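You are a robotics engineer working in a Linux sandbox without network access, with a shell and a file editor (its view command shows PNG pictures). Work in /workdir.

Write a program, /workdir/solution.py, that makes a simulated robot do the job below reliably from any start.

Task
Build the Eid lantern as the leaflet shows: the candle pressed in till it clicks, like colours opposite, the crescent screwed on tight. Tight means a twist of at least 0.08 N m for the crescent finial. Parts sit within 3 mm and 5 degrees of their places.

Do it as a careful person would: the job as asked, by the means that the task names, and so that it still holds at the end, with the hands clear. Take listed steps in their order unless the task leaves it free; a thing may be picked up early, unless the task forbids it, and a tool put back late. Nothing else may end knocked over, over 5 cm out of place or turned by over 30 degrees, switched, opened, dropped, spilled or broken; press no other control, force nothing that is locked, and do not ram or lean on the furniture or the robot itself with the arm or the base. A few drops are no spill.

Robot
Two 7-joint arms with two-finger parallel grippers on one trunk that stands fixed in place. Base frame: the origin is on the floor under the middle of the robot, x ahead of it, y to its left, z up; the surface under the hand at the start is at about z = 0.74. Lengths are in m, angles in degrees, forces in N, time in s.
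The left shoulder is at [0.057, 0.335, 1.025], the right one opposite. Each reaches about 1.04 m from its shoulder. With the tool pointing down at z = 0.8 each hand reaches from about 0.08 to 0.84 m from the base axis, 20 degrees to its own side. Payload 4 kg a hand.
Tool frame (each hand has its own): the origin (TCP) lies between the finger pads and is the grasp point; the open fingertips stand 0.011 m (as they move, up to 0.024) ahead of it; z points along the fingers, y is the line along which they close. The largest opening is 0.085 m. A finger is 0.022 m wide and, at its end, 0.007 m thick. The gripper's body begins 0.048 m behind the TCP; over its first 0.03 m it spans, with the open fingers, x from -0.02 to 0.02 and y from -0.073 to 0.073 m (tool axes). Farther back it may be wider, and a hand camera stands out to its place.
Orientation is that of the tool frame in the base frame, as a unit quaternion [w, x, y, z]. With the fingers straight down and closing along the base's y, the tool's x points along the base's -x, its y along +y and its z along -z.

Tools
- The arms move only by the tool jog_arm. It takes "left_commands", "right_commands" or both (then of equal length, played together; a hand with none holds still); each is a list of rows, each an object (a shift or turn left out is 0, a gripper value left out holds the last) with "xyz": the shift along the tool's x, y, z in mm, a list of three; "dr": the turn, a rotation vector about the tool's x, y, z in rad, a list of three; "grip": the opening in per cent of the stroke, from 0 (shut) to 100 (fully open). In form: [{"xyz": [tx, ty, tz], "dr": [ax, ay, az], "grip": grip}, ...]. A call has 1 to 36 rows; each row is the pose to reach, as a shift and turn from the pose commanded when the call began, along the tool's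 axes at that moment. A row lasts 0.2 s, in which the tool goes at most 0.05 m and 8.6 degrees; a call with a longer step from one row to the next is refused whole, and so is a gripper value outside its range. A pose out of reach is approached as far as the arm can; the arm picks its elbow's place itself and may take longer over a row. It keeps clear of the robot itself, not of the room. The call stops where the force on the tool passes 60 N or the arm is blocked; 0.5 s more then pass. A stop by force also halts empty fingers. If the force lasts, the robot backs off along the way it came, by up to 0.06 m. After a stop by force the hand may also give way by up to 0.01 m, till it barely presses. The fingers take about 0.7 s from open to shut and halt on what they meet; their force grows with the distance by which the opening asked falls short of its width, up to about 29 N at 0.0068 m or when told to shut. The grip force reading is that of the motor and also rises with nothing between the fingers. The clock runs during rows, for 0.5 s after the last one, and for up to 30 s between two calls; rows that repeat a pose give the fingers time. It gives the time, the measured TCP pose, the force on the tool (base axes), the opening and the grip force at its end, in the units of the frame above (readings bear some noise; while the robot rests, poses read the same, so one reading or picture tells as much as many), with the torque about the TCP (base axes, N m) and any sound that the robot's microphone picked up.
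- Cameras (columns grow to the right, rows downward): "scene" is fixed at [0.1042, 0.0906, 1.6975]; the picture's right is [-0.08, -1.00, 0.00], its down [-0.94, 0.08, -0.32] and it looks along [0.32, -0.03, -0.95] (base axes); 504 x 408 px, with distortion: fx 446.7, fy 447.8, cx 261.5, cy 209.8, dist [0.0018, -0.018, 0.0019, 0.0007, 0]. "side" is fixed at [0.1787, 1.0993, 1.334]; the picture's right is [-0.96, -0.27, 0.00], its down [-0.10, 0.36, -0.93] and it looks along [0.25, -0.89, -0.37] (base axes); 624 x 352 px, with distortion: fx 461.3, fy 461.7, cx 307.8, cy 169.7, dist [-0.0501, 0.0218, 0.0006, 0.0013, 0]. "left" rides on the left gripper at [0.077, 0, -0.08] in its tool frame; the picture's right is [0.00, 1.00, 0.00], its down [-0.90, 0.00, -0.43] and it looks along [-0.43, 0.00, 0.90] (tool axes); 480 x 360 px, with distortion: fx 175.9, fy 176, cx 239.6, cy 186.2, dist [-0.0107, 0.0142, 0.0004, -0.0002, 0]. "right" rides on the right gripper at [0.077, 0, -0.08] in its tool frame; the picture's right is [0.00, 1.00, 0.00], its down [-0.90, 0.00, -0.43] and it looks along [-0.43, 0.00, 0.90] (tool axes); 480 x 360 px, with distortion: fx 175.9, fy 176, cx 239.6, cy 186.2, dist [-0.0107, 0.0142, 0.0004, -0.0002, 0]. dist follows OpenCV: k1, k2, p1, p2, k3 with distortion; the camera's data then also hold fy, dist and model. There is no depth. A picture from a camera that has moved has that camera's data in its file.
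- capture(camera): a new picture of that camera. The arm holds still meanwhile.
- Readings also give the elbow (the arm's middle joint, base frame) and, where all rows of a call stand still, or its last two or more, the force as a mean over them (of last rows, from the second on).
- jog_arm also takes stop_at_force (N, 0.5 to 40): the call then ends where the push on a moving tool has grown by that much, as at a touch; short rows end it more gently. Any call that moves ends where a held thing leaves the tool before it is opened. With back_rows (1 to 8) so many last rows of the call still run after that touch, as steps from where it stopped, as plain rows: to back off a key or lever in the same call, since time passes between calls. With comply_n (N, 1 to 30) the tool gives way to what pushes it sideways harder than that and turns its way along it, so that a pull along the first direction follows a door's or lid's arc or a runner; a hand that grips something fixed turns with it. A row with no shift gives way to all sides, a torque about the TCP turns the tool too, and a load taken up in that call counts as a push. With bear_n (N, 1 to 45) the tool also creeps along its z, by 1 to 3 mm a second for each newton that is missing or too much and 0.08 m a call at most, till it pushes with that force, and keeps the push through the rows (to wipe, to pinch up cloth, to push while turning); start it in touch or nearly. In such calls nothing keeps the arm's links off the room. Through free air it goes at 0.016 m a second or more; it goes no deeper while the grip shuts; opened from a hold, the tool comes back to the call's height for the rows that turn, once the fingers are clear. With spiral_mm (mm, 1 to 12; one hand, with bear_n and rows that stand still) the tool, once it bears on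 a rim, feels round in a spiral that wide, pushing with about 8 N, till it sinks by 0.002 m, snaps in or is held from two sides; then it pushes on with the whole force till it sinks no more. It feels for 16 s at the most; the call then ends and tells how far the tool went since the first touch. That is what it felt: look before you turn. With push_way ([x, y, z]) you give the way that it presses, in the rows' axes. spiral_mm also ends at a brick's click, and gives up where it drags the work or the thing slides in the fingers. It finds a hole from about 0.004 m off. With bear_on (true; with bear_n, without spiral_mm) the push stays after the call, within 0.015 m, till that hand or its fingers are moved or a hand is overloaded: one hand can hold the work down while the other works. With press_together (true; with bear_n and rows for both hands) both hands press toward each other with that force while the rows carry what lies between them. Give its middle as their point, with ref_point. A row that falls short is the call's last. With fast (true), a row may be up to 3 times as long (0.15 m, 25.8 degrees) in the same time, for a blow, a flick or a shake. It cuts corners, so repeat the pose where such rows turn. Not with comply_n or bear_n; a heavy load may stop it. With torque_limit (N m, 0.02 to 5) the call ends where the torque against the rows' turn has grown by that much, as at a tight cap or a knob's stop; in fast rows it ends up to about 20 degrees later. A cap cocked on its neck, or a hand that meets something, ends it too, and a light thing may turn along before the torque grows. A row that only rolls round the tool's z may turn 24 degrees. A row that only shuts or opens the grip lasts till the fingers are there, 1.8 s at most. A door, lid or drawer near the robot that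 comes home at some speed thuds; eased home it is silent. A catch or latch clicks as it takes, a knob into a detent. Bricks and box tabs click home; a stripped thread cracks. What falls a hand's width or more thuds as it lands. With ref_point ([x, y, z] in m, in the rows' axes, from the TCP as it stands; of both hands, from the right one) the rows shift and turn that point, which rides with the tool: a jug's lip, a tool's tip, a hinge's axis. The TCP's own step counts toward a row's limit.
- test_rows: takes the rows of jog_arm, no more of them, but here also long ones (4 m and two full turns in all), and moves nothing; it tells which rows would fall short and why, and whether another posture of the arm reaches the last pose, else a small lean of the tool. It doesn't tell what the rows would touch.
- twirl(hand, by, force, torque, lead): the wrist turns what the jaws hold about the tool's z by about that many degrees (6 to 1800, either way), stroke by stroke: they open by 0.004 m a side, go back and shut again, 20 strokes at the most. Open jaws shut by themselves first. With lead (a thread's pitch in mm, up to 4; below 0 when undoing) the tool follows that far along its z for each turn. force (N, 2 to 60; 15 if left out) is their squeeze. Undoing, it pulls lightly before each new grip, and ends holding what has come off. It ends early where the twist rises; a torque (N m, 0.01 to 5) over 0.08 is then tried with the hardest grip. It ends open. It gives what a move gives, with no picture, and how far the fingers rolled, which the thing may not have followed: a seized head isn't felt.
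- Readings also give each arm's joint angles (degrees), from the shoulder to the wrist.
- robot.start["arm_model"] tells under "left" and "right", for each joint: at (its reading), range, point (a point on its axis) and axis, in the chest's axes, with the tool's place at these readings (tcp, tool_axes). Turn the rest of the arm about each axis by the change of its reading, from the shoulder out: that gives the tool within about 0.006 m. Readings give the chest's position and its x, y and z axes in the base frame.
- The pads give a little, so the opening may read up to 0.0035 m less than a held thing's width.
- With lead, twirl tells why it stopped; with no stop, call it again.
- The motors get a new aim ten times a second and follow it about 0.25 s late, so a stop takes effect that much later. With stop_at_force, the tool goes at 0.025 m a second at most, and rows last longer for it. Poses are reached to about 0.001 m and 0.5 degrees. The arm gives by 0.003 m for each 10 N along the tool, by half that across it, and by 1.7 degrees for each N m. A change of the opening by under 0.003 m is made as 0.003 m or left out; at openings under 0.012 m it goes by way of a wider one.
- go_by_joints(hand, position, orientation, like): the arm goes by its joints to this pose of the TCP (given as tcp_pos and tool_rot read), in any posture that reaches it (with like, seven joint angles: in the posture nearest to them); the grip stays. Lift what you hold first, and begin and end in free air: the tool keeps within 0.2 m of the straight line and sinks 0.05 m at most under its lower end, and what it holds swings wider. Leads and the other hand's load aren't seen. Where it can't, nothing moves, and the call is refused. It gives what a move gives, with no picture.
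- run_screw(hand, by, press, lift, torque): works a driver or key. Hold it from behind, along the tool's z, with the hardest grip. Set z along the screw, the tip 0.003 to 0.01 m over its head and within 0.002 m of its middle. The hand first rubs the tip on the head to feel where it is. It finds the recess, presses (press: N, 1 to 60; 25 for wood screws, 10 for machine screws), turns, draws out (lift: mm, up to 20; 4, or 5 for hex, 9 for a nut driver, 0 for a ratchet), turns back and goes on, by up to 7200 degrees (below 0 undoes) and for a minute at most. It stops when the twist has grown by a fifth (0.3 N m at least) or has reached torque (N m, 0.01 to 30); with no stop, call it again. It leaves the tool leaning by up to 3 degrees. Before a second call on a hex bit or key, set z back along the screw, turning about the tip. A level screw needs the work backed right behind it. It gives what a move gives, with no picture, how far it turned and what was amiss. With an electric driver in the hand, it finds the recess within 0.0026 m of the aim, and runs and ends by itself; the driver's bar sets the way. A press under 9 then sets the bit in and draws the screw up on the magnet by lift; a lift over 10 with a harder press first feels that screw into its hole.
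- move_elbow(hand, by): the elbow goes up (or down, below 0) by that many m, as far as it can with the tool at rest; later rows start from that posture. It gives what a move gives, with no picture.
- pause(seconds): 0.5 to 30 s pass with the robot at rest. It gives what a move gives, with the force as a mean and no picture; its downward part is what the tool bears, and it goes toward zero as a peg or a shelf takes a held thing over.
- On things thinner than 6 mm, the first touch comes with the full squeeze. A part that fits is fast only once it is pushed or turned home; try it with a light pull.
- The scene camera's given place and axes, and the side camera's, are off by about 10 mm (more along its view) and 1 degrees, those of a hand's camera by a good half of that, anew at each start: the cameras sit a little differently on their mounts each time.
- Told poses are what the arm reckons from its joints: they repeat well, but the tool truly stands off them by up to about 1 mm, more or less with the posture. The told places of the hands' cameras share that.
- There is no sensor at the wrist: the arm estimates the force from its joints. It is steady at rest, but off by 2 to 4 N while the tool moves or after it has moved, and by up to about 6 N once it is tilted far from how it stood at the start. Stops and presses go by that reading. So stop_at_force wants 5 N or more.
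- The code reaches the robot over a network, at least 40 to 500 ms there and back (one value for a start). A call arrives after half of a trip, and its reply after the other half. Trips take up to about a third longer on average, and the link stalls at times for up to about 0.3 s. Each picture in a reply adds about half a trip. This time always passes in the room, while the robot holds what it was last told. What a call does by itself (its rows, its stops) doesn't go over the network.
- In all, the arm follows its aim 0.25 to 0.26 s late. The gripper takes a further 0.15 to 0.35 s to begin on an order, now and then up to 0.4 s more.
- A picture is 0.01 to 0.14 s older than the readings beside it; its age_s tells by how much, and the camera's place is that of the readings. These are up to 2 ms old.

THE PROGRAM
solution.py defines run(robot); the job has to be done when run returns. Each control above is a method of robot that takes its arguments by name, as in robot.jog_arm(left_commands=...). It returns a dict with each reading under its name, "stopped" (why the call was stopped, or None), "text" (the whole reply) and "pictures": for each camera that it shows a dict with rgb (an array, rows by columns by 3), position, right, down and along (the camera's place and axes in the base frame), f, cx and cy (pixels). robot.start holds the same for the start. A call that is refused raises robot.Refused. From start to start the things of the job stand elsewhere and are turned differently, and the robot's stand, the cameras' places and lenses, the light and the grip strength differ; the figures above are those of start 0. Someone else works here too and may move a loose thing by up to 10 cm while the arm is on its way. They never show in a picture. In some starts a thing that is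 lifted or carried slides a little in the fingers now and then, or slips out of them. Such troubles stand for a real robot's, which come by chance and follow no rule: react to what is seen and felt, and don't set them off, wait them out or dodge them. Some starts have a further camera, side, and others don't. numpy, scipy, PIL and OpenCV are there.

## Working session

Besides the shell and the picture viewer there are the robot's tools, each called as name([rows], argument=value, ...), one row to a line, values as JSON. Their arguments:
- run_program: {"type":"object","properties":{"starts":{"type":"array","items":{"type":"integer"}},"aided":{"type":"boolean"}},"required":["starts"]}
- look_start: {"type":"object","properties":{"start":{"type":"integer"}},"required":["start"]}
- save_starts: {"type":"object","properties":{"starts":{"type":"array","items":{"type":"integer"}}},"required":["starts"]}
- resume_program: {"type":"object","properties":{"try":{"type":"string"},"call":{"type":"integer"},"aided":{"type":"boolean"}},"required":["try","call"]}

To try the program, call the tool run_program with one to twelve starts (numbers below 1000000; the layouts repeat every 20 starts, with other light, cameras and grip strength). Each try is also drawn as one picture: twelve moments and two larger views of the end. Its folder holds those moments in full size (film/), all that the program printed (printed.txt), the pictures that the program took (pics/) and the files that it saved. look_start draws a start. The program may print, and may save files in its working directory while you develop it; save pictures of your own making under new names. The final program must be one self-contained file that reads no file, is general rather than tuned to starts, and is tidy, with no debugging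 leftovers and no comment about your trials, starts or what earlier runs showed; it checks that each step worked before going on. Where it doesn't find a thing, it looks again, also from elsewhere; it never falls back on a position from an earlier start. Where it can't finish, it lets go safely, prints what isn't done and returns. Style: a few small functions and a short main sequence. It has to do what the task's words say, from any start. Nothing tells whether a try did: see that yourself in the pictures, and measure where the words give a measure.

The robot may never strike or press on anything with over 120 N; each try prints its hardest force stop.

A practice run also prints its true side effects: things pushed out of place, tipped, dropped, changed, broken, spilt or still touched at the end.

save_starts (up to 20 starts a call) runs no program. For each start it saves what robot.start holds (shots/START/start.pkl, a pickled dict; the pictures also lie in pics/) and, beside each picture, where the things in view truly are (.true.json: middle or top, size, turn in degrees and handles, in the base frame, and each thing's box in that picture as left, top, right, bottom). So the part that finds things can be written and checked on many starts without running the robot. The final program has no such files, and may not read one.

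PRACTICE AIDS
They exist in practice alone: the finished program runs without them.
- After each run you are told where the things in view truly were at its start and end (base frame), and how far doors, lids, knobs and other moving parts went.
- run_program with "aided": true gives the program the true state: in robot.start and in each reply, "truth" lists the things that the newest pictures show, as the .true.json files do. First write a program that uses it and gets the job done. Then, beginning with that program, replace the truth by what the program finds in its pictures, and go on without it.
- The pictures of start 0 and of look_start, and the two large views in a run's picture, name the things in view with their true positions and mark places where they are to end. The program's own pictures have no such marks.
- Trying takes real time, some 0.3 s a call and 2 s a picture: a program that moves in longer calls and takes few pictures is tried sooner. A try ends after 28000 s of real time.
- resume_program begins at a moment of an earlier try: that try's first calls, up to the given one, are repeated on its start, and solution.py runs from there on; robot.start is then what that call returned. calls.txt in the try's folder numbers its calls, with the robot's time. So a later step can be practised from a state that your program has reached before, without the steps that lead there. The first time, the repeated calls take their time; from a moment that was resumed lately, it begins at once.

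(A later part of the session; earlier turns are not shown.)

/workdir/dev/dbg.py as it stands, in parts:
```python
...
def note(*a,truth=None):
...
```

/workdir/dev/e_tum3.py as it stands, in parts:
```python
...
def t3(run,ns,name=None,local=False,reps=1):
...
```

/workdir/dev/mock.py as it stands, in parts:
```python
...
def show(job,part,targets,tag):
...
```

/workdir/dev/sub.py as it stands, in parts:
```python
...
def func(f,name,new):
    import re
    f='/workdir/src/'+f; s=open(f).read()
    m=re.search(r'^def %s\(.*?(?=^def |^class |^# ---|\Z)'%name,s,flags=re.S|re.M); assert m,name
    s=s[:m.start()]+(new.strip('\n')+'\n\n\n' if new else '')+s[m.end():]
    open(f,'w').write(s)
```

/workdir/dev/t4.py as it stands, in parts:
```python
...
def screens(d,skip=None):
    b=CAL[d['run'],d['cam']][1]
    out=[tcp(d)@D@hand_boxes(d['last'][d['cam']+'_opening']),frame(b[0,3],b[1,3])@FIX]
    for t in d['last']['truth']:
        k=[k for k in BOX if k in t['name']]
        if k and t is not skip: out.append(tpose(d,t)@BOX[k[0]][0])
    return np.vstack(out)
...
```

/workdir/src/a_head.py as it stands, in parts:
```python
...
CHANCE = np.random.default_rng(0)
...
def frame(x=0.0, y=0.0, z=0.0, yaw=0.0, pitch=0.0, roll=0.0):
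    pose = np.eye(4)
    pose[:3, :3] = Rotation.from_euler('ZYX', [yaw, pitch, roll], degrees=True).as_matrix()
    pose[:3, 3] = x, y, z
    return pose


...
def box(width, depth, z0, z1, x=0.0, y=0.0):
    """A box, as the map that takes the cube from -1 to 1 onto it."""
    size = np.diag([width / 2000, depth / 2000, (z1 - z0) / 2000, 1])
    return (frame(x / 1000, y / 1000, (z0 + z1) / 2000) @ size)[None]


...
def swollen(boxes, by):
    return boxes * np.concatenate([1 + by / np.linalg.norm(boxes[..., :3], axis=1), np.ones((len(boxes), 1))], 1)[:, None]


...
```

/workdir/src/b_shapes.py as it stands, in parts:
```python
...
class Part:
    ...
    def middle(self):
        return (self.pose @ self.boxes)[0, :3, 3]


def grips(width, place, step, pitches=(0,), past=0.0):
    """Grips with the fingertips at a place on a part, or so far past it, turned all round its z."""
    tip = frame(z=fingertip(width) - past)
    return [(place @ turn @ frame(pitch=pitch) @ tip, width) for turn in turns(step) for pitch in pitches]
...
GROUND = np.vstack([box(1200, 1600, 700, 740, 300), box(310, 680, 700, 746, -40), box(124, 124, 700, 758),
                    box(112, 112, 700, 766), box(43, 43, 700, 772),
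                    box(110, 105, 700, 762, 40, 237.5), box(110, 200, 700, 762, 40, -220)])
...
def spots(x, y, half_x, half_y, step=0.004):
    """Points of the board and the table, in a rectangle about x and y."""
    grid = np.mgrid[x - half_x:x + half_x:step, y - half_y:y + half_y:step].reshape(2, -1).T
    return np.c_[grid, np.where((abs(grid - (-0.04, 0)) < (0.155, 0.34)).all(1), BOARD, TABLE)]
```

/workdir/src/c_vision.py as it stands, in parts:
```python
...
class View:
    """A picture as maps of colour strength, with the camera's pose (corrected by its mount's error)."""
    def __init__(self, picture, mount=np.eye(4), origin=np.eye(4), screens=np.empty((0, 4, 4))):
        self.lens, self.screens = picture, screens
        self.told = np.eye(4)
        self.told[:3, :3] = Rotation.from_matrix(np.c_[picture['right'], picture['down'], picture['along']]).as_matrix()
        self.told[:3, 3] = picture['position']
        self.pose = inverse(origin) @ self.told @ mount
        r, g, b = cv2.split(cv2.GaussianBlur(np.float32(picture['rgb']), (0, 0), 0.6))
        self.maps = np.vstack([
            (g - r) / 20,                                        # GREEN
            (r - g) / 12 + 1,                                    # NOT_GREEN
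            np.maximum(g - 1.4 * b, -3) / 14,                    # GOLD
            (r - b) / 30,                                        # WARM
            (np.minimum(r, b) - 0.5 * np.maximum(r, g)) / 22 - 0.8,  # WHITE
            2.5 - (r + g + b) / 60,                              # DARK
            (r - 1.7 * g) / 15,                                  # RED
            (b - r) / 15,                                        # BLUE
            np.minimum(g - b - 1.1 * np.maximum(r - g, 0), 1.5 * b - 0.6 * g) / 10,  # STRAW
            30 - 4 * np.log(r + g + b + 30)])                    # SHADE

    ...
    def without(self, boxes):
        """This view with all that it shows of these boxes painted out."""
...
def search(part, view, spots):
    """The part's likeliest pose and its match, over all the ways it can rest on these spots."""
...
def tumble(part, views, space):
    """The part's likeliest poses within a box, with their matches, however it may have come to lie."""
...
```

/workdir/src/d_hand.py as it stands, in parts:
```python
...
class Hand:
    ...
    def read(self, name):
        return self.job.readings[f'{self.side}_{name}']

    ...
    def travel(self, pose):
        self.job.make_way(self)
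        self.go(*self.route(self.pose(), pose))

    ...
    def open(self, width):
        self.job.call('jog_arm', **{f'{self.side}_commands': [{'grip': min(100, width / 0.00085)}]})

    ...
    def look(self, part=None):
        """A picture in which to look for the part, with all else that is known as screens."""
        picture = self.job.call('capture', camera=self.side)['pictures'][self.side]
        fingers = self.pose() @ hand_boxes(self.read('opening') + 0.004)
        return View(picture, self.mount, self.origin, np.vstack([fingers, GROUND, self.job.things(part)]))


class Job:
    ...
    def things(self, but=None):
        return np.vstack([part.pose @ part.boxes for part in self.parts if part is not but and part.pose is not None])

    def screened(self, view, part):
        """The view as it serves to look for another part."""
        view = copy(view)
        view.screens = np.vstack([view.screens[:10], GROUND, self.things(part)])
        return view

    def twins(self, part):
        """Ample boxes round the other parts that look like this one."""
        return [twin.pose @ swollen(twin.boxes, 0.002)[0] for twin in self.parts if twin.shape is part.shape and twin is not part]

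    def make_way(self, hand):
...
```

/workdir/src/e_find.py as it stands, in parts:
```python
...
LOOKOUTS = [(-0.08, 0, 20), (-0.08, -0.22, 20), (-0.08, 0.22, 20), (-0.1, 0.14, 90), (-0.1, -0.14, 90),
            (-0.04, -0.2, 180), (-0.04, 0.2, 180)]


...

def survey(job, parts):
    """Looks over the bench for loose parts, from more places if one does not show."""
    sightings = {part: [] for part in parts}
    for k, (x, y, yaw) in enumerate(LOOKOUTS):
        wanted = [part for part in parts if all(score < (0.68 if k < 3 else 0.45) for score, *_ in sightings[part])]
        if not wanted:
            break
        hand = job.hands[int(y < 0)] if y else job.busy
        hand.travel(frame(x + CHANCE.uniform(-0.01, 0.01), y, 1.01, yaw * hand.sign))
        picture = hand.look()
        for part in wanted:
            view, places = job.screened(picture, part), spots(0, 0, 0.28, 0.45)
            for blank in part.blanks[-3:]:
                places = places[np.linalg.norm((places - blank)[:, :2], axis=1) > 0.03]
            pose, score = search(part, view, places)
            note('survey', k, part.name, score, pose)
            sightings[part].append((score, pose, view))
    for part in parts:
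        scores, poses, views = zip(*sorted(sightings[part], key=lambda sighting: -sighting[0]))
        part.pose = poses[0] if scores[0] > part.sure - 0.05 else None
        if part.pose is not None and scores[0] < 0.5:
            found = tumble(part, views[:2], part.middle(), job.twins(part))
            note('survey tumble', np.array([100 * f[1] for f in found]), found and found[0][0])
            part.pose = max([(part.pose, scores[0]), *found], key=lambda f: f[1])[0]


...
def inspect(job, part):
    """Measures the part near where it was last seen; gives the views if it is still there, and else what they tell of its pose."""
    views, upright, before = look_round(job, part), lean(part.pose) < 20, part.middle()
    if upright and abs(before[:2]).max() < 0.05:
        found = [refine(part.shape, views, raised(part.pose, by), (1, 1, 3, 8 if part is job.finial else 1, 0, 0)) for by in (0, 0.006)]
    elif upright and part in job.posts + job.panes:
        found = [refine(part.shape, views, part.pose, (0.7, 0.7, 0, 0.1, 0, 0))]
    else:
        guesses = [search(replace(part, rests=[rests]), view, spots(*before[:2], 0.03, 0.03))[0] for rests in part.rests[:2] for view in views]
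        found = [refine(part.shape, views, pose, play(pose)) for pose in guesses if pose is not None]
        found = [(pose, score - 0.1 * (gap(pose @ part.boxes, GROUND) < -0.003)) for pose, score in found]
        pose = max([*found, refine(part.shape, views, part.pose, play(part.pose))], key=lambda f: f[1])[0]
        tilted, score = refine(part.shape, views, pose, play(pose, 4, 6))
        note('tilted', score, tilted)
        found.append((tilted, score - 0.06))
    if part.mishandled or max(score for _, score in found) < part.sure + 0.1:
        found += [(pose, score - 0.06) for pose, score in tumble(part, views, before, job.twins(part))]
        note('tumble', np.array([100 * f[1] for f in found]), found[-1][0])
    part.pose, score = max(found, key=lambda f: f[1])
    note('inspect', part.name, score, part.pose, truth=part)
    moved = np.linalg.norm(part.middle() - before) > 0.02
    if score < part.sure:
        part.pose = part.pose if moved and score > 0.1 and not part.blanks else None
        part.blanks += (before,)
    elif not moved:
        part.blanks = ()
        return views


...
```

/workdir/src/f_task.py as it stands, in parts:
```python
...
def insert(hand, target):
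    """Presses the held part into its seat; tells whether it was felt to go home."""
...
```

```bash
cd /workdir && cat src/f_task.py
```

```text
# ---------------------------------------------------------------- handling the parts

PROBES = np.vstack([(0, 0), arc(0.002, end=300, count=6), (0, 0), arc(0.0035, start=30, end=330, count=6)])


def ease(hand, part, pose, opening, *obstacles):
    """The room that the hand has at a pose and behind it, counting in the arm's reach; below 0 if it has none."""
    way = np.array([backed(pose, by) for by in (0, 0.03, 0.06, 0.1)])
    room = min(hand.comfort(way[0]), hand.comfort(way[2]), 0.015)
    if room > 0:
        bulk = way[:, None] @ hand_boxes(opening)
        room = min(room, 5 * gap(bulk[0], GROUND), gap(bulk, np.vstack([hand.job.things(part), hand.bounds(), *obstacles])))
    return room


def plans(hands, part, holds, targets):
    """Hands, grips and targets with which the part can be moved, the roomiest first."""
    def effort(hand, pose):
        return 1e-4 * min(lean(pose), 25) + 1e-5 * abs(hand.numbers(pose)[3] - 130 * hand.sign) - 0.004 * hand.sign * pose[1, 3]
    holds = [(grip, width) for grip, width in holds if lean(part.pose @ grip) < 55
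             and all(distance(part.pose @ grip, snag) > 0.01 for snag in part.snags[-3:])]
    found = []
    for hand in hands:
        picks = [(ease(hand, part, part.pose @ grip, width + ROOM, *hand.helper()), effort(hand, part.pose @ grip), grip, width)
                 for grip, width in holds]
        for room, cost, grip, width in sorted(picks, key=lambda pick: pick[1] - pick[0])[:6]:
            for target in targets if room > 0 else []:
                least = min(room, ease(hand, part, target @ grip, width + ROOM)) if lean(target @ grip) < 75 else 0
                if least > 0:
                    found.append((cost + effort(hand, target @ grip) - least, least, hand, grip, width, target))
    return [plan[1:] for plan in sorted(found, key=lambda plan: plan[0])]


def pick(hand, part, grip, width):
    """Grips the part, once a last look has shown that it is still there."""
    pose = part.pose @ grip
    hand.travel(backed(pose, 0.06))
    hand.open(width + ROOM)
    if hand.feel(pose, 8)['stopped']:
        part.snags += (pose,)
        raise Missed(f'something is in the way of the {part.name}')
    if part.marks is not None:
        seen, score = refine(part.shape, [hand.look(part)], part.pose, play(part.pose) / 8)
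        note('at grip', score, inverse(part.pose) @ seen)
        if score < 0.25 or distance(seen, part.pose) > 0.003:
            raise Missed(f'the {part.name} has moved')
        part.pose = seen
    hand.part, hand.held, hand.width, hand.home = part, inverse(grip), width, part.pose
    hand.held[[0, 2], 3] = (inverse(hand.pose()) @ part.pose)[[0, 2], 3]
    hand.open(0)
    note('gripped', hand.read('opening'), grip @ hand.held)
    if not hand.holds():
        part.snags += (pose,)
        raise Missed(f'the fingers missed the {part.name}')
    if hand.other().part:
        hand.home = hand.other().home
        let_go(hand.other())
        hand.other().go(hand.other().pose() @ frame(z=0.08))
        hand.other().park()


def check_hold(hand):
    """Sees whether the part is still in the fingers and how it sits there; gives the view."""
    part, view, pose = hand.part, hand.look(hand.part), hand.pose() @ hand.held
    if not hand.holds():
        raise Missed(f'the {part.name} has slipped out')
    view.screens, spread = view.screens[:10], np.r_[0.7 * (abs(hand.held[1, :3]) > 0.7), 0, 0, 0]
    if part.marks is None:
        pose, score = refine(FRAME, [view], pose, spread, (3, 2, 2))
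    else:
        slides = np.array([raised(pose, -by) for by in np.arange(-0.004, 0.02, 0.0005)])
        slid = best(view.bare(part.marks, pose), [view], slides, 0, 1)[0]
        if part.shape is ROOF:
            spread = (1.5, 1.5, 1, 1, 0, 0)
        elif part.shape is FINIAL and distance(slid, pose) < 0.0025:
            slid, spread = pose, (1.5, 1.5, 0, 1, 0, 0)
        pose = refine(part.shape, [view], slid, spread, (3, 2, 2))[0]
        score = view.match(part.marks, pose)
    note('hold', score, inverse(hand.pose() @ hand.held) @ pose, truth=part)
    if score > 0.25:
        hand.held = inverse(hand.pose()) @ pose
    part.pose = hand.pose() @ hand.held
    return view


def lower(hand, target, height, force, step=0.02):
    """Lowers the held part, without turning it, to a height over the target or until it meets the force."""
    shift = (raised(target, height) - hand.pose() @ hand.held)[:3, 3]
    reply = hand.feel(frame(*shift) @ hand.pose(), force, step)
    note('lower', height * 1000, inverse(target) @ hand.pose() @ hand.held, bool(reply['stopped']), 'snap' in reply['text'], hand.read('contact_force'), truth=hand.part)
    return reply


def sight_base(job, view):
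    """Measures the base anew, by its posts too once they stand, or by the roof once that hides it."""
    part, view = job.busy.part, job.screened(view, job.roof)
    shape, pose = (ROOF, job.roof.pose) if part is job.finial else (POSTED if part in job.panes else PLINTH, job.base)
    seen, score = refine(shape, [view], pose, (0.5, 0.5, 0, 0.3, 0, 0), (3, 2, 2))
    note('base now', score, raised(seen @ inverse(pose) @ job.base, -FLOOR))
    if score > 0.3:
        shift = seen @ inverse(pose)
        job.base = shift @ job.base
        for other in job.parts:
            if other is not part and other.pose is not None and aside(other.pose, job.base) < 0.065:
                other.pose = shift @ other.pose


def enter(hand, target, depth):
    """Brings the held part past the rim over a place in the jig, feeling round for it; gives that place as last seen."""
    job, place, rim = hand.job, inverse(hand.job.base) @ target, depth
    if depth < 0.05 and aside(hand.pose() @ hand.held, target) < 0.004 and hand.above(target) < rim - 0.002:
        return target
    hand.travel(raised(target @ inverse(hand.held), depth + 0.025))
    view = check_hold(hand)
    if hand.part is not job.roof and np.linalg.norm(place[:2, 3]) < 0.1:
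        sight_base(job, view)
    target, clear = job.base @ place, depth + 0.004
    for x, y in PROBES:
        aim = frame(x, y) @ target
        if not lower(hand, aim, clear, 6)['stopped']:
            lower(hand, aim, depth - 0.005, 6, 0.001)
        if not hand.holds():
            break
        if hand.above(target) < rim - 0.002:
            return target
        rim, clear = np.clip(hand.above(target), rim, depth + 0.002), hand.above(target) + 0.004
        note('RIM')
    raise Missed(f'the {hand.part.name} does not go in')


def insert(hand, target):
    """Presses the held part into its seat; tells whether it was felt to go home."""
    part, target = hand.part, enter(hand, target, hand.part.depth)
    for force in (part.push, part.push + 5, part.push + 10):
        if hand.above(target) > 0.02:
            lower(hand, target, 0.01, force)
        clicked = 'snap' in lower(hand, target, -0.001 * force, force, 0.002)['text']
        if hand.above(target) > 0.002:
            check_hold(hand)
        if hand.holds() and hand.above(target) < 0.002 and (clicked or part is not hand.job.candle):
            return True
        note('PUSH AGAIN')
    return False


def set_down(hand, target):
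    lower(hand, enter(hand, target, 0.016), -0.005, 6, 0.002)


def let_go(hand):
    if hand.holds():
        hand.part.pose = hand.pose() @ hand.held
    hand.open(hand.width + ROOM)
    hand.part = None


def put_back(hand):
    """Frees the hand after a mishap: what it still holds goes back to where it came from, or else straight down."""
    if hand.holds():
        try:
            set_down(hand, hand.home)
        except Missed:
            hand.feel(raised(hand.pose(), -0.25), 6)
    let_go(hand)


def take(hands, part, holds, targets):
    """Picks the part up in a way that can bring it to one of the targets; gives the hand and that target."""
    for room, hand, grip, width, target in plans(hands, part, holds, targets)[:12]:
        hand.job.make_way(hand)
        start, end = part.pose @ grip, target @ grip
        clear = max(start[2, 3] + 0.06, end[2, 3] + part.depth + 0.025)
        way = [*hand.route(hand.pose(), backed(start, 0.06)), start]
        if not hand.other().part:
            way += [raised(start, clear - start[2, 3]), raised(end, clear - end[2, 3]), end]
        if hand.reaches(way):
            note('plan', part.name, hand.side, room * 1000, width, start, end)
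            pick(hand, part, grip, width)
            return hand, target
    return None, None


def free_ground(job, part):
    """The places on the board that have most room round them."""
    others = np.vstack([job.things(part), GROUND[2:]])
    places = [frame(*spot) for spot in spots(-0.12, 0, 0.03, 0.2, 0.04)]
    return sorted(places, key=lambda place: -min(gap(place @ part.boxes, others), 0.09) + 0.05 * abs(place[1, 3]))[:4]


def stand_up(job, part):
    """Stands the lying finial on free ground; tells whether it could be gripped for that."""
    hand, target = take(job.hands, part, part.righting, [place @ turn for place in free_ground(job, part) for turn in turns(30)])
    if hand:
        set_down(hand, target)
        let_go(hand)
    return hand is not None


def hold_out(job, part):
    """Picks up a fallen post or pane and holds its top out to the other hand; gives that hand."""
    for hand in sorted(job.hands, key=lambda hand: -hand.sign * part.pose[1, 3]):
        meeting = inverse(hand.origin) @ frame(0.38, 0.04 * hand.sign, 0.95, 90 - 90 * hand.sign, roll=45)
        if (meeting := take([hand], part, part.righting, meeting @ part.alike)[1]) is not None:
            hand.travel(meeting @ inverse(hand.held))
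            view, pose = check_hold(hand), hand.pose() @ hand.held
            seen, score = refine(part.shape, [view], pose, (0.3, 2, 3, 0, 0, 2))
            note('held out', score, inverse(pose) @ seen, truth=part)
            part.pose = seen if score > part.sure else pose
            return hand.other()


def lay_out(job, part):
    """Lays the part on free ground, turned so that it can be righted from there; tells whether it could be gripped."""
    targets = [place @ turn @ part.rests[0][0] for place in free_ground(job, part) for turn in turns(30)]
    targets = [target for target in targets if any(lean(target @ grip) < 55 and ease(hand, part, target @ grip, width + ROOM) > 0.01
                                                   for hand in job.hands for grip, width in part.righting)]
    if part in job.panes:
        slants = [(frame(roll=45), 0.037), (frame(roll=-45), 0.037), (frame(yaw=45), 0.027), (frame(yaw=-45), 0.027)]
        targets += [raised(target @ frame(z=0.051) @ slant @ frame(z=-0.051), rise) for target in targets[::5] for slant, rise in slants]
    hand, target = take(job.hands, part, part.shifting, [target @ turn for target in targets for turn in part.alike])
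    if hand:
        set_down(hand, target)
        let_go(hand)
        hand.go(hand.pose() @ frame(z=0.05))
    return hand is not None


def ways_out(job, part):
    """Level directions and lengths by which the part can slide to more room, the best first."""
    bulk, walls = part.pose @ part.boxes, np.vstack([job.things(part), KEEP_OUT, GROUND[2:]])
    others = np.vstack([walls, GROUND[:2]])
    tightest, found = min(gap(bulk, others), 0) - 0.002, []
    for way in turns(20)[:, :3, 0]:
        lengths = list(itertools.takewhile(lambda by: gap(frame(*by * way) @ bulk, others) > tightest, np.arange(0.01, 0.11, 0.01)))
        merits = [min(gap(frame(*by * way) @ bulk, walls), 0.06) + 0.02 * by for by in lengths]
        if len(lengths) > 1:
            found.append((max(merits) + CHANCE.uniform(0, 0.02), way, max(lengths[np.argmax(merits)], 0.02)))
    return [way[1:] for way in sorted(found, key=lambda way: -way[0])]


def strokes(part, way, length):
    """Rows of poses in which the shut fingers skim the ground and push the part's middle this way."""
    bulk, fingers = part.pose @ part.boxes, hand_boxes(0)
    behind = part.middle() - way * (abs(way @ bulk[0, :3, :3]).sum() + 0.018)
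    for (pitch, roll), level, yaw in itertools.product([(0, 0), (0, 20), (0, -20), (-20, 0), (20, 0)], (TABLE, BOARD, RACK, FLOOR), range(0, 360, 30)):
        start = frame(*behind, yaw + np.degrees(np.arctan2(way[1], way[0])), pitch, roll) @ frame(z=fingertip(0))
        start = raised(start, level + 0.0008 - bottom(start @ fingers).min())
        stroke = np.array([frame(*by * way) @ start for by in np.linspace(0, length + 0.018, 6)])
        if gap(stroke[:, None] @ fingers[[0, 3]], bulk) < -0.001 and gap(stroke[:, None] @ fingers[[0, 3]], GROUND) > 0:
            yield stroke


def shove(job, part):
    """Pushes a part that no grip can reach toward more room."""
    for way, length in ways_out(job, part):
        for stroke, hand in itertools.product(strokes(part, way, length), sorted(job.hands, key=lambda hand: -hand.sign * part.middle()[1])):
            if all(ease(hand, part, pose, 0) > 0.003 for pose in stroke):
                job.make_way(hand)
                if hand.reaches([*hand.route(hand.pose(), backed(stroke[0], 0.06)), *stroke[::5]]):
                    note('shove', hand.side, way, length, stroke[0])
                    hand.open(0)
                    hand.travel(backed(stroke[0], 0.06))
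                    hand.feel(stroke[0], 6)
                    hand.feel(frame(*(stroke[-1] - stroke[0])[:3, 3]) @ hand.pose(), 8)
                    note('shoved', inverse(stroke[-1]) @ hand.pose(), hand.read('contact_force'))
                    hand.go(frame(*-0.003 * way) @ backed(hand.pose(), 0.03))
                    part.pose = frame(*length * way) @ part.pose
                    return
    raise Missed(f'there is no way to move the {part.name}')


def screw(hand):
    """Turns the finial on its stud until the twist rises, and rises again at once on a new grip."""
    start, wrist, rolled, tight = hand.pose(), hand.read('joint angles')[6], 0, 0
    for _ in range(9):
        reply = hand.job.call('twirl', hand=hand.side, by=720, force=15, torque=0.15, lead=1.0)
        note('twirl', reply['stopped'], reply.get('fingers rolled'), hand.pose(), truth=hand.job.finial)
        turned = abs(reply.get('fingers rolled', 0))
        rolled += turned
        tight = tight + 1 if 'twist' in (reply['stopped'] or '') and (turned < 40 or not tight) else 0
        back = hand.sign * (hand.read('joint angles')[6] - wrist)
        hand.job.call('jog_arm', **hand.rows([hand.pose() @ frame(yaw=yaw) for yaw in np.linspace(0, back, 16)]))
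        hand.go(raised(start, -min(rolled / 360000, 0.006)))
        if tight == 2:
            return
    raise Missed('the finial does not come tight')


def seated(job, part, seat, views):
    """Whether the part sits in its seat; a pane that has missed its grooves does not, and splays its posts."""
    if aside(part.pose, seat) > 0.004 or abs(part.pose - seat)[2, 3] > 0.0025 or lean(part.pose) > 5:
        return False
    beside = [post.pose for post in job.posts if part in job.panes and aside(post.pose, seat) < 0.05]
    note('pins', np.array([100 * np.mean([view.match(PIN, pose, 0.002) for view in views]) for pose in beside]))
    return all(np.mean([view.match(PIN, pose, 0.002) for view in views]) > 0.3 for pose in beside)


def try_to_fit(job, part, seat):
    """One attempt to bring the part from where it is to its seat; tells whether it is known to be there."""
    views = locate(job, part)
    if seated(job, part, job.base @ seat, views):
        return True
    if part.mishandled:
        check_neighbours(job, part, views)
    targets = job.base @ raised(seat, 0.006 * (part is job.finial)) @ part.alike
    hand, target = take(job.hands, part, part.grips, targets)
    if not hand and part in job.posts + job.panes and (taker := hold_out(job, part)):
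        hand, target = take([taker], part, part.grips, targets)
        if not hand:
            raise Missed(f'the {taker.side} hand cannot take the {part.name} over')
    if not hand:
        if not (part is job.finial and stand_up(job, part) or lay_out(job, part)):
            shove(job, part)
        return False
    home = insert(hand, target)
    if part is job.finial:
        screw(hand)
    let_go(hand)
    part.pose = job.base @ seat @ max(part.alike, key=lambda turn: (job.base @ seat @ turn)[:3, 0] @ part.pose[:3, 0])
    return home and part not in (*job.panes, job.finial)


def fit(job, part, seat):
    for _ in range(20):
        try:
            if try_to_fit(job, part, seat):
                return
        except Missed as miss:
            note('MISS', miss)
            part.mishandled = True
            for hand in sorted(job.hands, key=lambda hand: hand is not job.busy):
                if hand.part:
                    put_back(hand)
    raise Missed(f'the {part.name} could not be fitted')


def build(job):
    for hand in job.hands:
        hand.unwind()
    find_base(job)
    for hand in job.hands:
        tune(hand)
    panes = sort_panes(job)
    survey(job, [job.roof, job.candle, job.finial])
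    fit(job, job.candle, frame())
    for post, (i, j) in zip(job.posts, CORNERS):
        fit(job, post, frame(0.041 * i, 0.041 * j))
    for pane, yaw in zip(panes, (-90, 90, 0, 180)):
        fit(job, pane, frame(yaw=yaw) @ frame(y=0.041))
    fit(job, job.roof, frame(z=EAVES - FLOOR))
    fit(job, job.finial, frame(z=EAVES - FLOOR + 0.056))


def run(robot):
    job = Job(robot)
    try:
        build(job)
        print('The lantern is built.')
    except Stuck as miss:
        print(f'The lantern is not finished: {miss}.')
    if job.busy:
        job.busy.park()
```

```bash
cd /workdir && cat dev/e_tum3.py dev/x_drop.py dev/dbg.py dev/res.sh dev/l.sh dev/mk.py dev/sub.py; ls dev; ls runs | tail -20
```

```text
exec(open('/workdir/dev/vv.py').read().split("if __name__")[0])
import os
candle,post,pane,roof,finial=kit()
PARTS={'candle':candle,'post':post,'roof':roof,'finial':finial,'red pane':replace(pane,shape=PANES[RED]),'blue pane':replace(pane,shape=PANES[BLUE])}
BENCH=box(560,900,740,930)[0]
def setup(run,ns,name):
    part=PARTS[name]; ds=[vload(run,k) for k in ns]; d=ds[0][0]
    known=d['screens'][10+len(GROUND):]; mine=np.linalg.norm(part.boxes[0,:3,:3],axis=0)
    alltruth=[(apply(inverse(d['origin']),np.array(t['centre'])),t) for dd,_ in ds for t in dd['truth']]
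    tw=[k for k in known if abs(np.linalg.norm(k[:3,:3],axis=0)-mine).max()<1e-4 and ('pane' not in name or min(alltruth,key=lambda t:np.linalg.norm(t[0]-k[:3,3]))[1]['name'][:3]==name[:3])]
    T=[(c,t) for c,t in alltruth if name.split()[-1] in t['name'] and name.split()[0] in t['name'] and np.linalg.norm(known[:,:3,3]-c,axis=1).min()>0.012]
    vs=[]
    for dd,v in ds:
        v.things=known; v.screens=np.vstack([v.screens[:10],GROUND,known]); vs.append(v.without([swollen(k[None],0.002)[0] for k in tw]))
    return part,vs,T,d
def t3(run,ns,name=None,local=False,reps=1):
    name=name or vload(run,ns[0])[0]['part']
    part,vs,T,d=setup(run,ns,name)
    if not T: return
    if local:
        mid=(d['part_pose']@part.boxes)[0,:3,3]; T=[min(T,key=lambda x:np.linalg.norm(x[0]-mid))]
        if np.linalg.norm(T[0][0]-mid)>0.1: return
    out=[];t0=time.time()
    for _ in range(reps):
        f=tumble(part,vs,frame(*mid)@box(180,180,-80,80)[0] if local else BENCH)
        if not f: out.append('none'); continue
        p,s=max(f,key=lambda x:x[1]); pts=apply(p,part.shape[:,:3]); m=(pts.min(0)+pts.max(0))/2
        out.append('%.2f l%.0f e%.0f'%(s,lean(p),1000*np.linalg.norm(m-T[0][0])))
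    print(run,ns[0],len(ns),name,'t%d'%T[0][1]['tilt'],' | '.join(out),'%.1fs'%((time.time()-t0)/reps),flush=True)
if 'e_tum3' in sys.argv[0]:
    for run,a,name in (('030_start3',96,'blue pane'),('030_start7',90,'blue pane'),('026_start3',43,'red pane'),('026_start17',78,'blue pane'),('020_start0',29,'post')):
        for n in (3,7): t3(run,range(a,a+n),name,reps=2)

# ---- development only: lets parts go in mid-air to practise picking them up again
import os as _os
_enter=enter; _dropped=set()
_rng=[None]
def enter(hand,target,depth):
    part=hand.part; job=hand.job
    if _rng[0] is None: _rng[0]=np.random.default_rng(int(abs(hand.mount).sum()*1e7)+SEED)
    rng=_rng[0]
    if part not in _dropped and part.name.split()[-1] in DROP['names']:
        _dropped.add(part)
        if rng.random()<DROP['p']:
            way=hand.route(hand.pose(),raised(target@inverse(hand.held),depth+0.025))
            pts=hand.between([way[0],way[1]]); far=rng.random()<DROP['far']
            to=pts[int(rng.integers(0,len(pts)))] if far else way[0]
            to=frame(*rng.normal(0,0.003,2))@to@frame(roll=rng.normal(0,2),pitch=rng.normal(0,2))
            hand.go(way[0],to); hand.open(hand.width+0.01); hand.open(0)
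            note('DROPPED',part.name,hand.pose())
            raise Missed('dropped for practice')
    return _enter(hand,target,depth)
_fit=fit
def fit(job,part,seat):
    if part.name==DROP['stop']: raise Stuck('end of practice')
    _fit(job,part,seat); note('FITTED',part.name)


# ---- development only
import pickle as _pickle, time as _time
_LOG=open('log.txt','w'); _JOB=[None]; _N=[0]; _T0=_time.time()
def _six(T): return np.r_[T[:3,3]*1000,Rotation.from_matrix(T[:3,:3]).as_euler('ZYX',degrees=True)]
def _fmt(x):
    if isinstance(x,list): x=np.array(x,float)
    if isinstance(x,np.ndarray):
        if x.shape==(4,4): x=_six(x)
        return '['+' '.join(('%.1f'%v if abs(v)>=1 or x.shape!=(6,) or True else '') for v in x.ravel())+']'
    if isinstance(x,(float,np.floating)): return '%.3g'%x
    return str(x)[:300].replace('the force on the tool changed by as much as was asked; the commanded pose now lies on the row\'s line, as far along as the tool got','force')
def note(*a,truth=None):
    job=_JOB[0]; extra=''
    if truth is not None and job.readings.get('truth'):
        ts=[t for t in job.readings['truth'] if truth.name.split()[-1] in t['name']]
        if ts and truth.pose is not None:
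            h=job.busy; ref=h.origin@(h.pose()@h.held if h.part is truth else truth.pose)
            t=min(ts,key=lambda t:np.linalg.norm(np.array(t['centre'])-ref[:3,3]-[0,0,0.03]))
            b0=_B0[0]; extra=' TRUE %s y%s t%s'%(_fmt((np.array(t['centre'])-[b0[0],b0[1],0])*1000),t['yaw'],t['tilt'])
    print('%4.0f #%d'%(job.readings['time'],_N[0]),*map(_fmt,a),extra,file=_LOG,flush=True)
_B0=[[0,0]]
_init=Job.__init__
def _new(self,robot):
    _init(self,robot); _JOB[0]=self
    for t in robot.start.get('truth',[]):
        if 'base' in t['name']: _B0[0]=t['centre']
Job.__init__=_new
_look=Hand.look
def _newlook(self,part=None):
    v=_look(self,part); _N[0]+=1
    _pickle.dump(dict(pic=v.lens,mount=self.mount,origin=self.origin,screens=v.screens,side=self.side,pose=self.pose(),part=part and part.name,part_pose=part and part.pose,held=self.held if self.part else None,opening=self.read('opening'),truth=self.job.readings.get('truth')),open('v%03d.pkl'%_N[0],'wb'))
    return v
Hand.look=_newlook
_calls=[0]; _call=Job.call
def _newcall(self,name,**kw):
    _calls[0]+=1; return _call(self,name,**kw)
Job.call=_newcall
def _save(job,part):
    st=dict(base=job.base,busy=job.hands.index(job.busy),hands=[(h.origin,h.mount) for h in job.hands],part=job.parts.index(part),
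            parts=[dict(name=p.name,pose=p.pose,mishandled=p.mishandled) for p in job.parts])
    _pickle.dump(st,open('s%03d.pkl'%_calls[0],'wb'))
_ttf=try_to_fit
def try_to_fit(job,part,seat):
    _save(job,part); note('TRY call',_calls[0],part.name); return _ttf(job,part,seat)
#!/bin/bash
# res.sh run call [steps] [drop names]
cat > /workdir/dev/x_cfg.py <<F
DROP=dict(names=($4),stop='none',p=1.0,far=0.4); SEED=${5:-0}
STATE='$(ls -d /workdir/runs/$1)/s$(printf %03d $2).pkl'; STEPS=${3:-1}
F
cd /workdir; python3 dev/mk.py dev/x_drop.py dev/x_resume.py dev/x_cfg.py
#!/bin/bash
# l.sh run [pattern] [n] : short log
awk "/${2:-.}/{f=1} f" /workdir/runs/$1*/log.txt | grep -v " cal \| lower \|base now\|tilted\|tumble\|survey\| hold\|held out\|practice\|gripped\|TRY\|pins\|at grip" | head -${3:-40} | cut -c1-${4:-150}
import sys,re,glob
s=''.join(open(f).read() for f in sorted(glob.glob('/workdir/src/[a-z]_*.py')))
if 'final' in sys.argv:
    s=re.sub(r'^ *note\(.*\n','',s,flags=re.M)
else: s+=open('/workdir/dev/dbg.py').read()
for extra in sys.argv[1:]:
    if extra.endswith('.py'): s+=open(extra).read()
open('/workdir/solution.py','w').write(s); compile(s,'s','exec'); print(len(s.split('\n')),'lines')
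def sub(f,*pairs):
    f='/workdir/src/'+f; s=open(f).read()
    for old,new in pairs:
        assert s.count(old)==1,(s.count(old),old)
        s=s.replace(old,new)
    open(f,'w').write(s)
def func(f,name,new):
    import re
    f='/workdir/src/'+f; s=open(f).read()
    m=re.search(r'^def %s\(.*?(?=^def |^class |^# ---|\Z)'%name,s,flags=re.S|re.M); assert m,name
    s=s[:m.start()]+(new.strip('\n')+'\n\n\n' if new else '')+s[m.end():]
    open(f,'w').write(s)
cal.pkl
col.py
crop.py
dbg.py
e1.py
e2.py
e3.py
e4.py
e5.py
e6.py
e7.py
e8.py
e9.py
e_fin.py
e_pane.py
e_roof.py
e_splay.py
e_tum2.py
e_tum3.py
e_tumble.py
ends.py
h1.py
h2.py
l.sh
lg.sh
lib0.py
m1.py
meas.py
mk.py
mock.py
mont.py
res.sh
rk.py
src_old
sub.py
t1.py
t2.py
t3.py
t4.py
t5.py
t6.py
t7.py
t8.py
t9.py
t_cal.py
t_geo.py
tab.py
tab2.py
vl.py
vv.py
x_cfg.py
x_drop.py
x_post.py
x_q.py
x_resume.py
x_track.py
024_start17
024_start18
024_start19
025_start19
026_start10
026_start17
026_start3
026_start5
027_start10
027_start17
027_start3
027_start5
028_start5
029_start3
030_start1
030_start14
030_start17
030_start3
030_start7
030_start8
```

```bash
cd /workdir && cat > /tmp/ed1.py <<'EOF'
import sys; sys.path.insert(0,'dev'); from sub import *
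sub('c_vision.py',
("""        self.lens, self.screens = picture, screens
""","""        self.lens, self.screens, self.things = picture, screens, []
"""))
sub('d_hand.py',
("""        return View(picture, self.mount, self.origin, np.vstack([fingers, GROUND, self.job.things(part)]))
""","""        return self.job.screened(View(picture, self.mount, self.origin, fingers), part)
"""),
('''        """A picture in which to look for the part, with all else that is known as screens."""
''','''        """A picture in which to look for the part."""
'''),
('''        """The view as it serves to look for another part."""
        view = copy(view)
        view.screens = np.vstack([view.screens[:10], GROUND, self.things(part)])
        return view

    def twins(self, part):
        """Ample boxes round the other parts that look like this one."""
        return [twin.pose @ swollen(twin.boxes, 0.002)[0] for twin in self.parts if twin.shape is part.shape and twin is not part]
''','''        """The view as it serves to look for the part, which all else that is known may hide."""
        view = copy(view)
        view.things = self.things(part)
        view.screens = np.vstack([view.screens[:10], GROUND, view.things])
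        return view

    def untwinned(self, views, part):
        """The views with the other parts that look like this one painted out."""
        twins = [twin for twin in self.parts if twin.shape is part.shape and twin is not part and twin.pose is not None]
        return [self.screened(view, part).without([twin.pose @ swollen(twin.boxes, 0.002)[0] for twin in twins]) for view in views]
'''))
sub('e_find.py',
("""            (-0.04, -0.2, 180), (-0.04, 0.2, 180)]
""","""            (0.07, -0.1, 180), (0.07, 0.1, 180), (-0.04, -0.24, 180), (-0.04, 0.24, 180)]
BENCH = box(560, 900, 740, 930)[0]  # the space in which a lost part can be
"""),
("""        found += [(pose, score - 0.06) for pose, score in tumble(part, views, before, job.twins(part))]
""","""        nearby = frame(*before) @ box(180, 180, -80, 80)[0]
        found += [(pose, score - 0.06) for pose, score in tumble(part, job.untwinned(views, part), nearby)]
"""))
func('e_find.py','survey','''
def survey(job, parts):
    """Looks over the bench for loose parts, from more places if one does not show."""
    found, pictures = {part: (None, part.sure - 0.05) for part in parts}, []
    for k, (x, y, yaw) in enumerate(LOOKOUTS):
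        wanted = [part for part in parts if found[part][1] < (0.68 if k < 3 else 0.45)]
        if not wanted:
            break
        hand = job.hands[int(y < 0)] if y else job.busy
        hand.travel(frame(x + CHANCE.uniform(-0.01, 0.01), y, 1.01, yaw * hand.sign))
        pictures.append(hand.look())
        for part in wanted:
            views, places = job.untwinned(pictures, part), spots(0, 0, 0.28, 0.45)
            guesses = [search(part, views[-1], places[part.untried(places)])]
            note('survey', k, part.name, *guesses[0][::-1])
            if k in (2, 4, 6, 8) and max(guesses[0][1], found[part][1]) < 0.5:
                guesses += [guess for guess in tumble(part, views, BENCH) if part.untried((guess[0] @ part.boxes)[:1, :3, 3])]
                note('survey tumble', *max(guesses, key=lambda f: f[1])[::-1])
            found[part] = max([found[part], *guesses], key=lambda f: f[1])
    for part in parts:
        part.pose = found[part][0]
''')
sub('b_shapes.py',
("""        return (self.pose @ self.boxes)[0, :3, 3]
""",'''        return (self.pose @ self.boxes)[0, :3, 3]

    def untried(self, places):
        """Per place: whether the part has not just been looked for there in vain."""
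        return (np.linalg.norm(places[:, None, :2] - np.reshape(self.blanks[-3:], (-1, 3))[:, :2], axis=2) > 0.03).all(1)
'''))
EOF
python3 /tmp/ed1.py && python3 dev/mk.py && cat dev/x_resume.py && sed -n 1,30p dev/vv.py && grep -n "TRY\|FITTED\|DROPPED" runs/030_start3/log.txt | tail -22;  grep -n "TRY\|FITTED\|DROPPED" runs/030_start7/log.txt | tail
```

```text
1220 lines

# ---- development only: goes on from a saved state
def build(job):
    st=_pickle.load(open(STATE,'rb')); job.base=st['base']; job.busy=job.hands[st['busy']]
    for h,(o,m) in zip(job.hands,st['hands']): h.origin,h.mount=o,m
    _B0[0]=(job.hands[0].origin)[:3,3]
    for p,d in zip(job.parts,st['parts']):
        p.__dict__.update(d)
        if 'pane' in p.name:
            c=RED if 'red' in p.name else BLUE; p.shape=PANES[c]
    panes=sorted(job.panes,key=lambda p:p.name!='red pane')
    steps=[(job.candle,frame()),*[(p,frame(0.041*i,0.041*j)) for p,(i,j) in zip(job.posts,CORNERS)],*[(p,frame(yaw=y)@frame(y=0.041)) for p,y in zip(panes,(-90,90,0,180))],(job.roof,frame(z=EAVES-FLOOR)),(job.finial,frame(z=EAVES-FLOOR+0.056))]
    k=[s[0] for s in steps].index(job.parts[st['part']])
    for p,seat in steps[k:k+STEPS]: fit(job,p,seat)
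exec(open('/workdir/dev/vl.py').read())
def vload(run,n):
    d=load(glob.glob(f'/workdir/runs/{run}*/v{n:03d}.pkl')[0]); return d,View(d['pic'],d['mount'],d['origin'],d['screens'])
SH={'candle':CANDLE,'post':POST,'red pane':PANES[RED],'blue pane':PANES[BLUE],'pane':PANES[RED],'roof':ROOF,'finial':FINIAL}
if __name__=='__main__' and len(sys.argv)>2 and 'vv.py' in sys.argv[0]:
    ims=[]
    for n in sys.argv[2:]:
        d,v=vload(sys.argv[1],int(n.rstrip('fn')))
        if d['part'] and not n.endswith('f'):
            P=d['pose']@d['held'] if d['held'] is not None else d['part_pose']
            ims.append(overlay(v,v.bare(SH[d['part']],P),P,360,n,pad=14,dots=not n.endswith('n')))
        else:
            im=np.ascontiguousarray(d['pic']['rgb'][::-1,::-1,::-1]); cv2.putText(im,n,(3,12),0,0.42,(0,255,255),1); ims.append(im)
    w=max(i.shape[1] for i in ims); sheet([cv2.copyMakeBorder(i,0,0,0,w-i.shape[1],0) for i in ims],min(len(ims),1900//w),'/workdir/v/m.png')
137: 453 #61 TRY call 229 red pane 
149: 503 #65 TRY call 249 red pane 
172: 612 #74 TRY call 291 red pane 
176: 616 #76 FITTED red pane 
177: 616 #76 TRY call 296 red pane 
181: 640 #78 DROPPED red pane [75.6 -272.3 1010.5 -89.8 0.7 4.3] 
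183: 642 #78 TRY call 311 red pane 
197: 682 #83 TRY call 333 red pane 
216: 748 #89 TRY call 366 red pane 
220: 752 #91 FITTED red pane 
221: 752 #91 TRY call 371 blue pane 
225: 777 #93 DROPPED blue pane [73.5 -165.0 1010.5 -90.1 1.5 -2.4] 
227: 778 #93 TRY call 386 blue pane 
257: 953 #113 TRY call 444 blue pane 
269: 984 #116 TRY call 461 blue pane 
273: 994 #118 FITTED blue pane 
274: 994 #118 TRY call 467 blue pane 
288:1091 #129 DROPPED blue pane [1.2 41.4 1009.6 179.6 -6.5 0.9] 
290:1092 #129 TRY call 505 blue pane 
297:1116 #131 TRY call 518 blue pane 
311:1152 #135 TRY call 538 blue pane 
315:1156 #137 FITTED blue pane 
156: 496 #69 FITTED red pane 
157: 496 #69 TRY call 252 red pane 
161: 524 #71 DROPPED red pane [77.0 -266.7 1010.2 -89.9 -0.8 -2.8] 
163: 525 #71 TRY call 267 red pane 
178: 594 #79 TRY call 297 red pane 
195: 660 #83 TRY call 325 red pane 
199: 664 #85 FITTED red pane 
200: 664 #85 TRY call 330 blue pane 
206: 693 #87 DROPPED blue pane [12.1 24.4 1009.6 -173.4 -0.7 0.6] 
208: 694 #87 TRY call 345 blue pane 
```

```bash
cd /workdir && cat > dev/e_tum4.py <<'EOF'
import sys; sys.argv=['x']
exec(open('/workdir/dev/e_tum3.py').read())
import re
cases=[]
for f in sorted(glob.glob('/workdir/runs/030_*/log.txt'))+sorted(glob.glob('/workdir/runs/027_*/log.txt')):
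    run=f.split('/')[3]; L=open(f).read().split('\n')
    for a,b in zip(L,L[1:]):
        if ' tumble' in a and 'survey' not in a and ' inspect ' in b and 'pane' in b:
            n=int(re.search(r'#(\d+)',b).group(1)); m=re.search(r'pane ([-\d.]+) \[(.*?)\]',b)
            if abs(float(m.group(2).split()[5]))>10 or abs(float(m.group(2).split()[4]))>10: cases.append((run,n,m.group(1)))
print(len(cases))
k=int(os.environ.get('K',0))
for run,n,s in cases[k::2][:22]:
    print('was',s,end=' '); t3(run+'/.'[:0],[n-1,n],local=True,reps=1); 
EOF
sed -i "s#runs/{run}\*/v{n:03d}#runs/{run}/v{n:03d}#" dev/vv.py; head -20 dev/vl.py; (K=0 OMP_NUM_THREADS=1 python3 dev/e_tum4.py > /tmp/k0.txt 2>&1 & K=1 OMP_NUM_THREADS=1 python3 dev/e_tum4.py > /tmp/k1.txt 2>&1; wait); cat /tmp/k0.txt /tmp/k1.txt
```

```text
import glob,pickle,sys,time
exec(''.join(open(f'/workdir/src/{n}.py').read() for n in ('a_head','b_shapes','c_vision')))
np.set_printoptions(suppress=True,precision=2,linewidth=200)
def load(f): return pickle.load(open(f,'rb'))
def truth(d,name,p=None):
    t=[t for t in d['last']['truth'] if name in t['name']]
    if p is not None and t: t=[min(t,key=lambda t:np.linalg.norm(np.array(t['centre'])-p))]
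    return t[0] if t else None
def tcp(d,side=None):
    side=side or d['cam']; T=np.eye(4); T[:3,3]=d['last'][side+'_tcp_pos']; T[:3,:3]=Rotation.from_quat(d['last'][side+'_tool_rot'],scalar_first=True).as_matrix(); return T
def six(T): return np.r_[T[:3,3]*1000,Rotation.from_matrix(T[:3,:3]).as_euler('ZYX',degrees=True)]
def overlay(view,shape,pose,size=330,text='',pad=6,dots=True):
    p,a,act=view.outline(shape,pose); u,v,ins=view.pixels(p)
    cu,cv_=(u.min()+u.max())/2,(v.min()+v.max())/2; h=max(np.ptp(u),np.ptp(v))/2+pad; s=size/2/h
    M=np.array([[-s,0,size/2+s*cu],[0,-s,size/2+s*cv_]])
    im=cv2.warpAffine(np.ascontiguousarray(view.lens['rgb'][:,:,::-1]),M,(size,size),flags=cv2.INTER_CUBIC)
    if dots:
        for x,y in zip(u[act>0],v[act>0]): cv2.circle(im,(int(round(size/2+s*(cu-x))),int(round(size/2+s*(cv_-y)))),1,(255,0,255),-1)
    cv2.putText(im,text,(3,12),0,0.42,(0,255,255),1); return im
def sheet(ims,cols,out):
107
was 0.605 030_start1 42 2 red pane t101 0.67 l101 e1 3.0s
was 0.594 030_start1 56 2 red pane t105 0.65 l106 e1 3.4s
was 0.599 030_start1 66 2 blue pane t90 0.66 l90 e2 2.8s
was 0.0447 was 0.671 030_start1 88 2 blue pane t90 0.65 l91 e1 2.9s
was 0.6 030_start14 47 2 red pane t90 0.60 l90 e2 2.7s
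was 0.601 030_start14 57 2 red pane t94 0.66 l100 e1 2.6s
was 0.723 030_start14 62 2 red pane t90 0.73 l90 e1 3.5s
was 0.699 030_start14 91 2 blue pane t90 0.70 l90 e1 4.2s
was 0.586 030_start17 49 2 red pane t105 0.65 l106 e1 3.2s
was 0.631 030_start17 65 2 blue pane t90 0.69 l91 e2 3.0s
was 0.191 was 0.737 030_start17 79 2 blue pane t90 0.74 l91 e1 2.7s
was 0.687 030_start3 50 2 red pane t90 0.69 l90 e1 2.5s
was 0.644 030_start3 54 2 red pane t90 0.64 l90 e1 2.5s
was 0.584 030_start3 58 2 red pane t90 0.64 l89 e1 2.9s
was 0.561 030_start3 62 2 red pane t90 0.62 l90 e1 2.9s
was 0.619 030_start3 71 2 red pane t90 0.62 l90 e2 2.7s
was 0.49 030_start3 81 2 red pane t44 0.55 l44 e2 3.6s
was 0.648 030_start3 86 2 red pane t90 0.65 l90 e1 2.9s
was 0.63 030_start7 40 2 red pane t89 0.69 l89 e1 4.3s
was 0.59 030_start7 48 2 red pane t90 0.64 l90 e1 3.3s
107
was 0.512 030_start1 44 2 red pane t101 0.57 l101 e1 3.1s
was 0.593 030_start1 58 2 red pane t105 0.65 l104 e1 2.8s
was 0.682 030_start1 68 2 blue pane t90 0.68 l90 e1 3.1s
was 0.389 030_start1 85 2 blue pane t103 0.46 l103 e1 3.0s
was 0.688 030_start1 90 2 blue pane t90 0.69 l90 e1 2.6s
was 0.671 030_start14 49 2 red pane t90 0.67 l90 e1 2.5s
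was 0.706 030_start14 59 2 red pane t94 0.66 l95 e1 2.7s
was 0.426 030_start14 86 2 blue pane t90 0.49 l90 e3 3.1s
was 0.732 030_start14 93 2 blue pane t90 0.73 l90 e1 2.9s
was 0.571 030_start17 51 2 red pane t105 0.63 l106 e2 3.1s
was 0.707 030_start17 67 2 blue pane t90 0.71 l91 e2 3.2s
was 0.692 030_start17 77 2 blue pane t90 0.69 l91 e1 2.2s
was 0.611 030_start3 46 2 red pane t90 0.61 l90 e1 2.4s
was 0.565 030_start3 52 2 red pane t90 0.62 l90 e1 2.7s
was 0.692 030_start3 56 2 red pane t90 0.69 l90 e1 2.8s
was 0.555 030_start3 60 2 red pane t90 0.61 l90 e1 2.7s
was -0.0976 was 0.469 030_start3 79 2 red pane t44 0.54 l45 e2 3.2s
was 0.629 030_start3 84 2 red pane t90 0.63 l90 e1 2.9s
was 0.0835 030_start3 103 2 blue pane t90 0.11 l113 e43 3.7s
was 0.498 030_start7 42 2 red pane t89 0.56 l88 e1 3.3s
was 0.695 030_start7 50 2 red pane t90 0.69 l90 e1 3.6s
```

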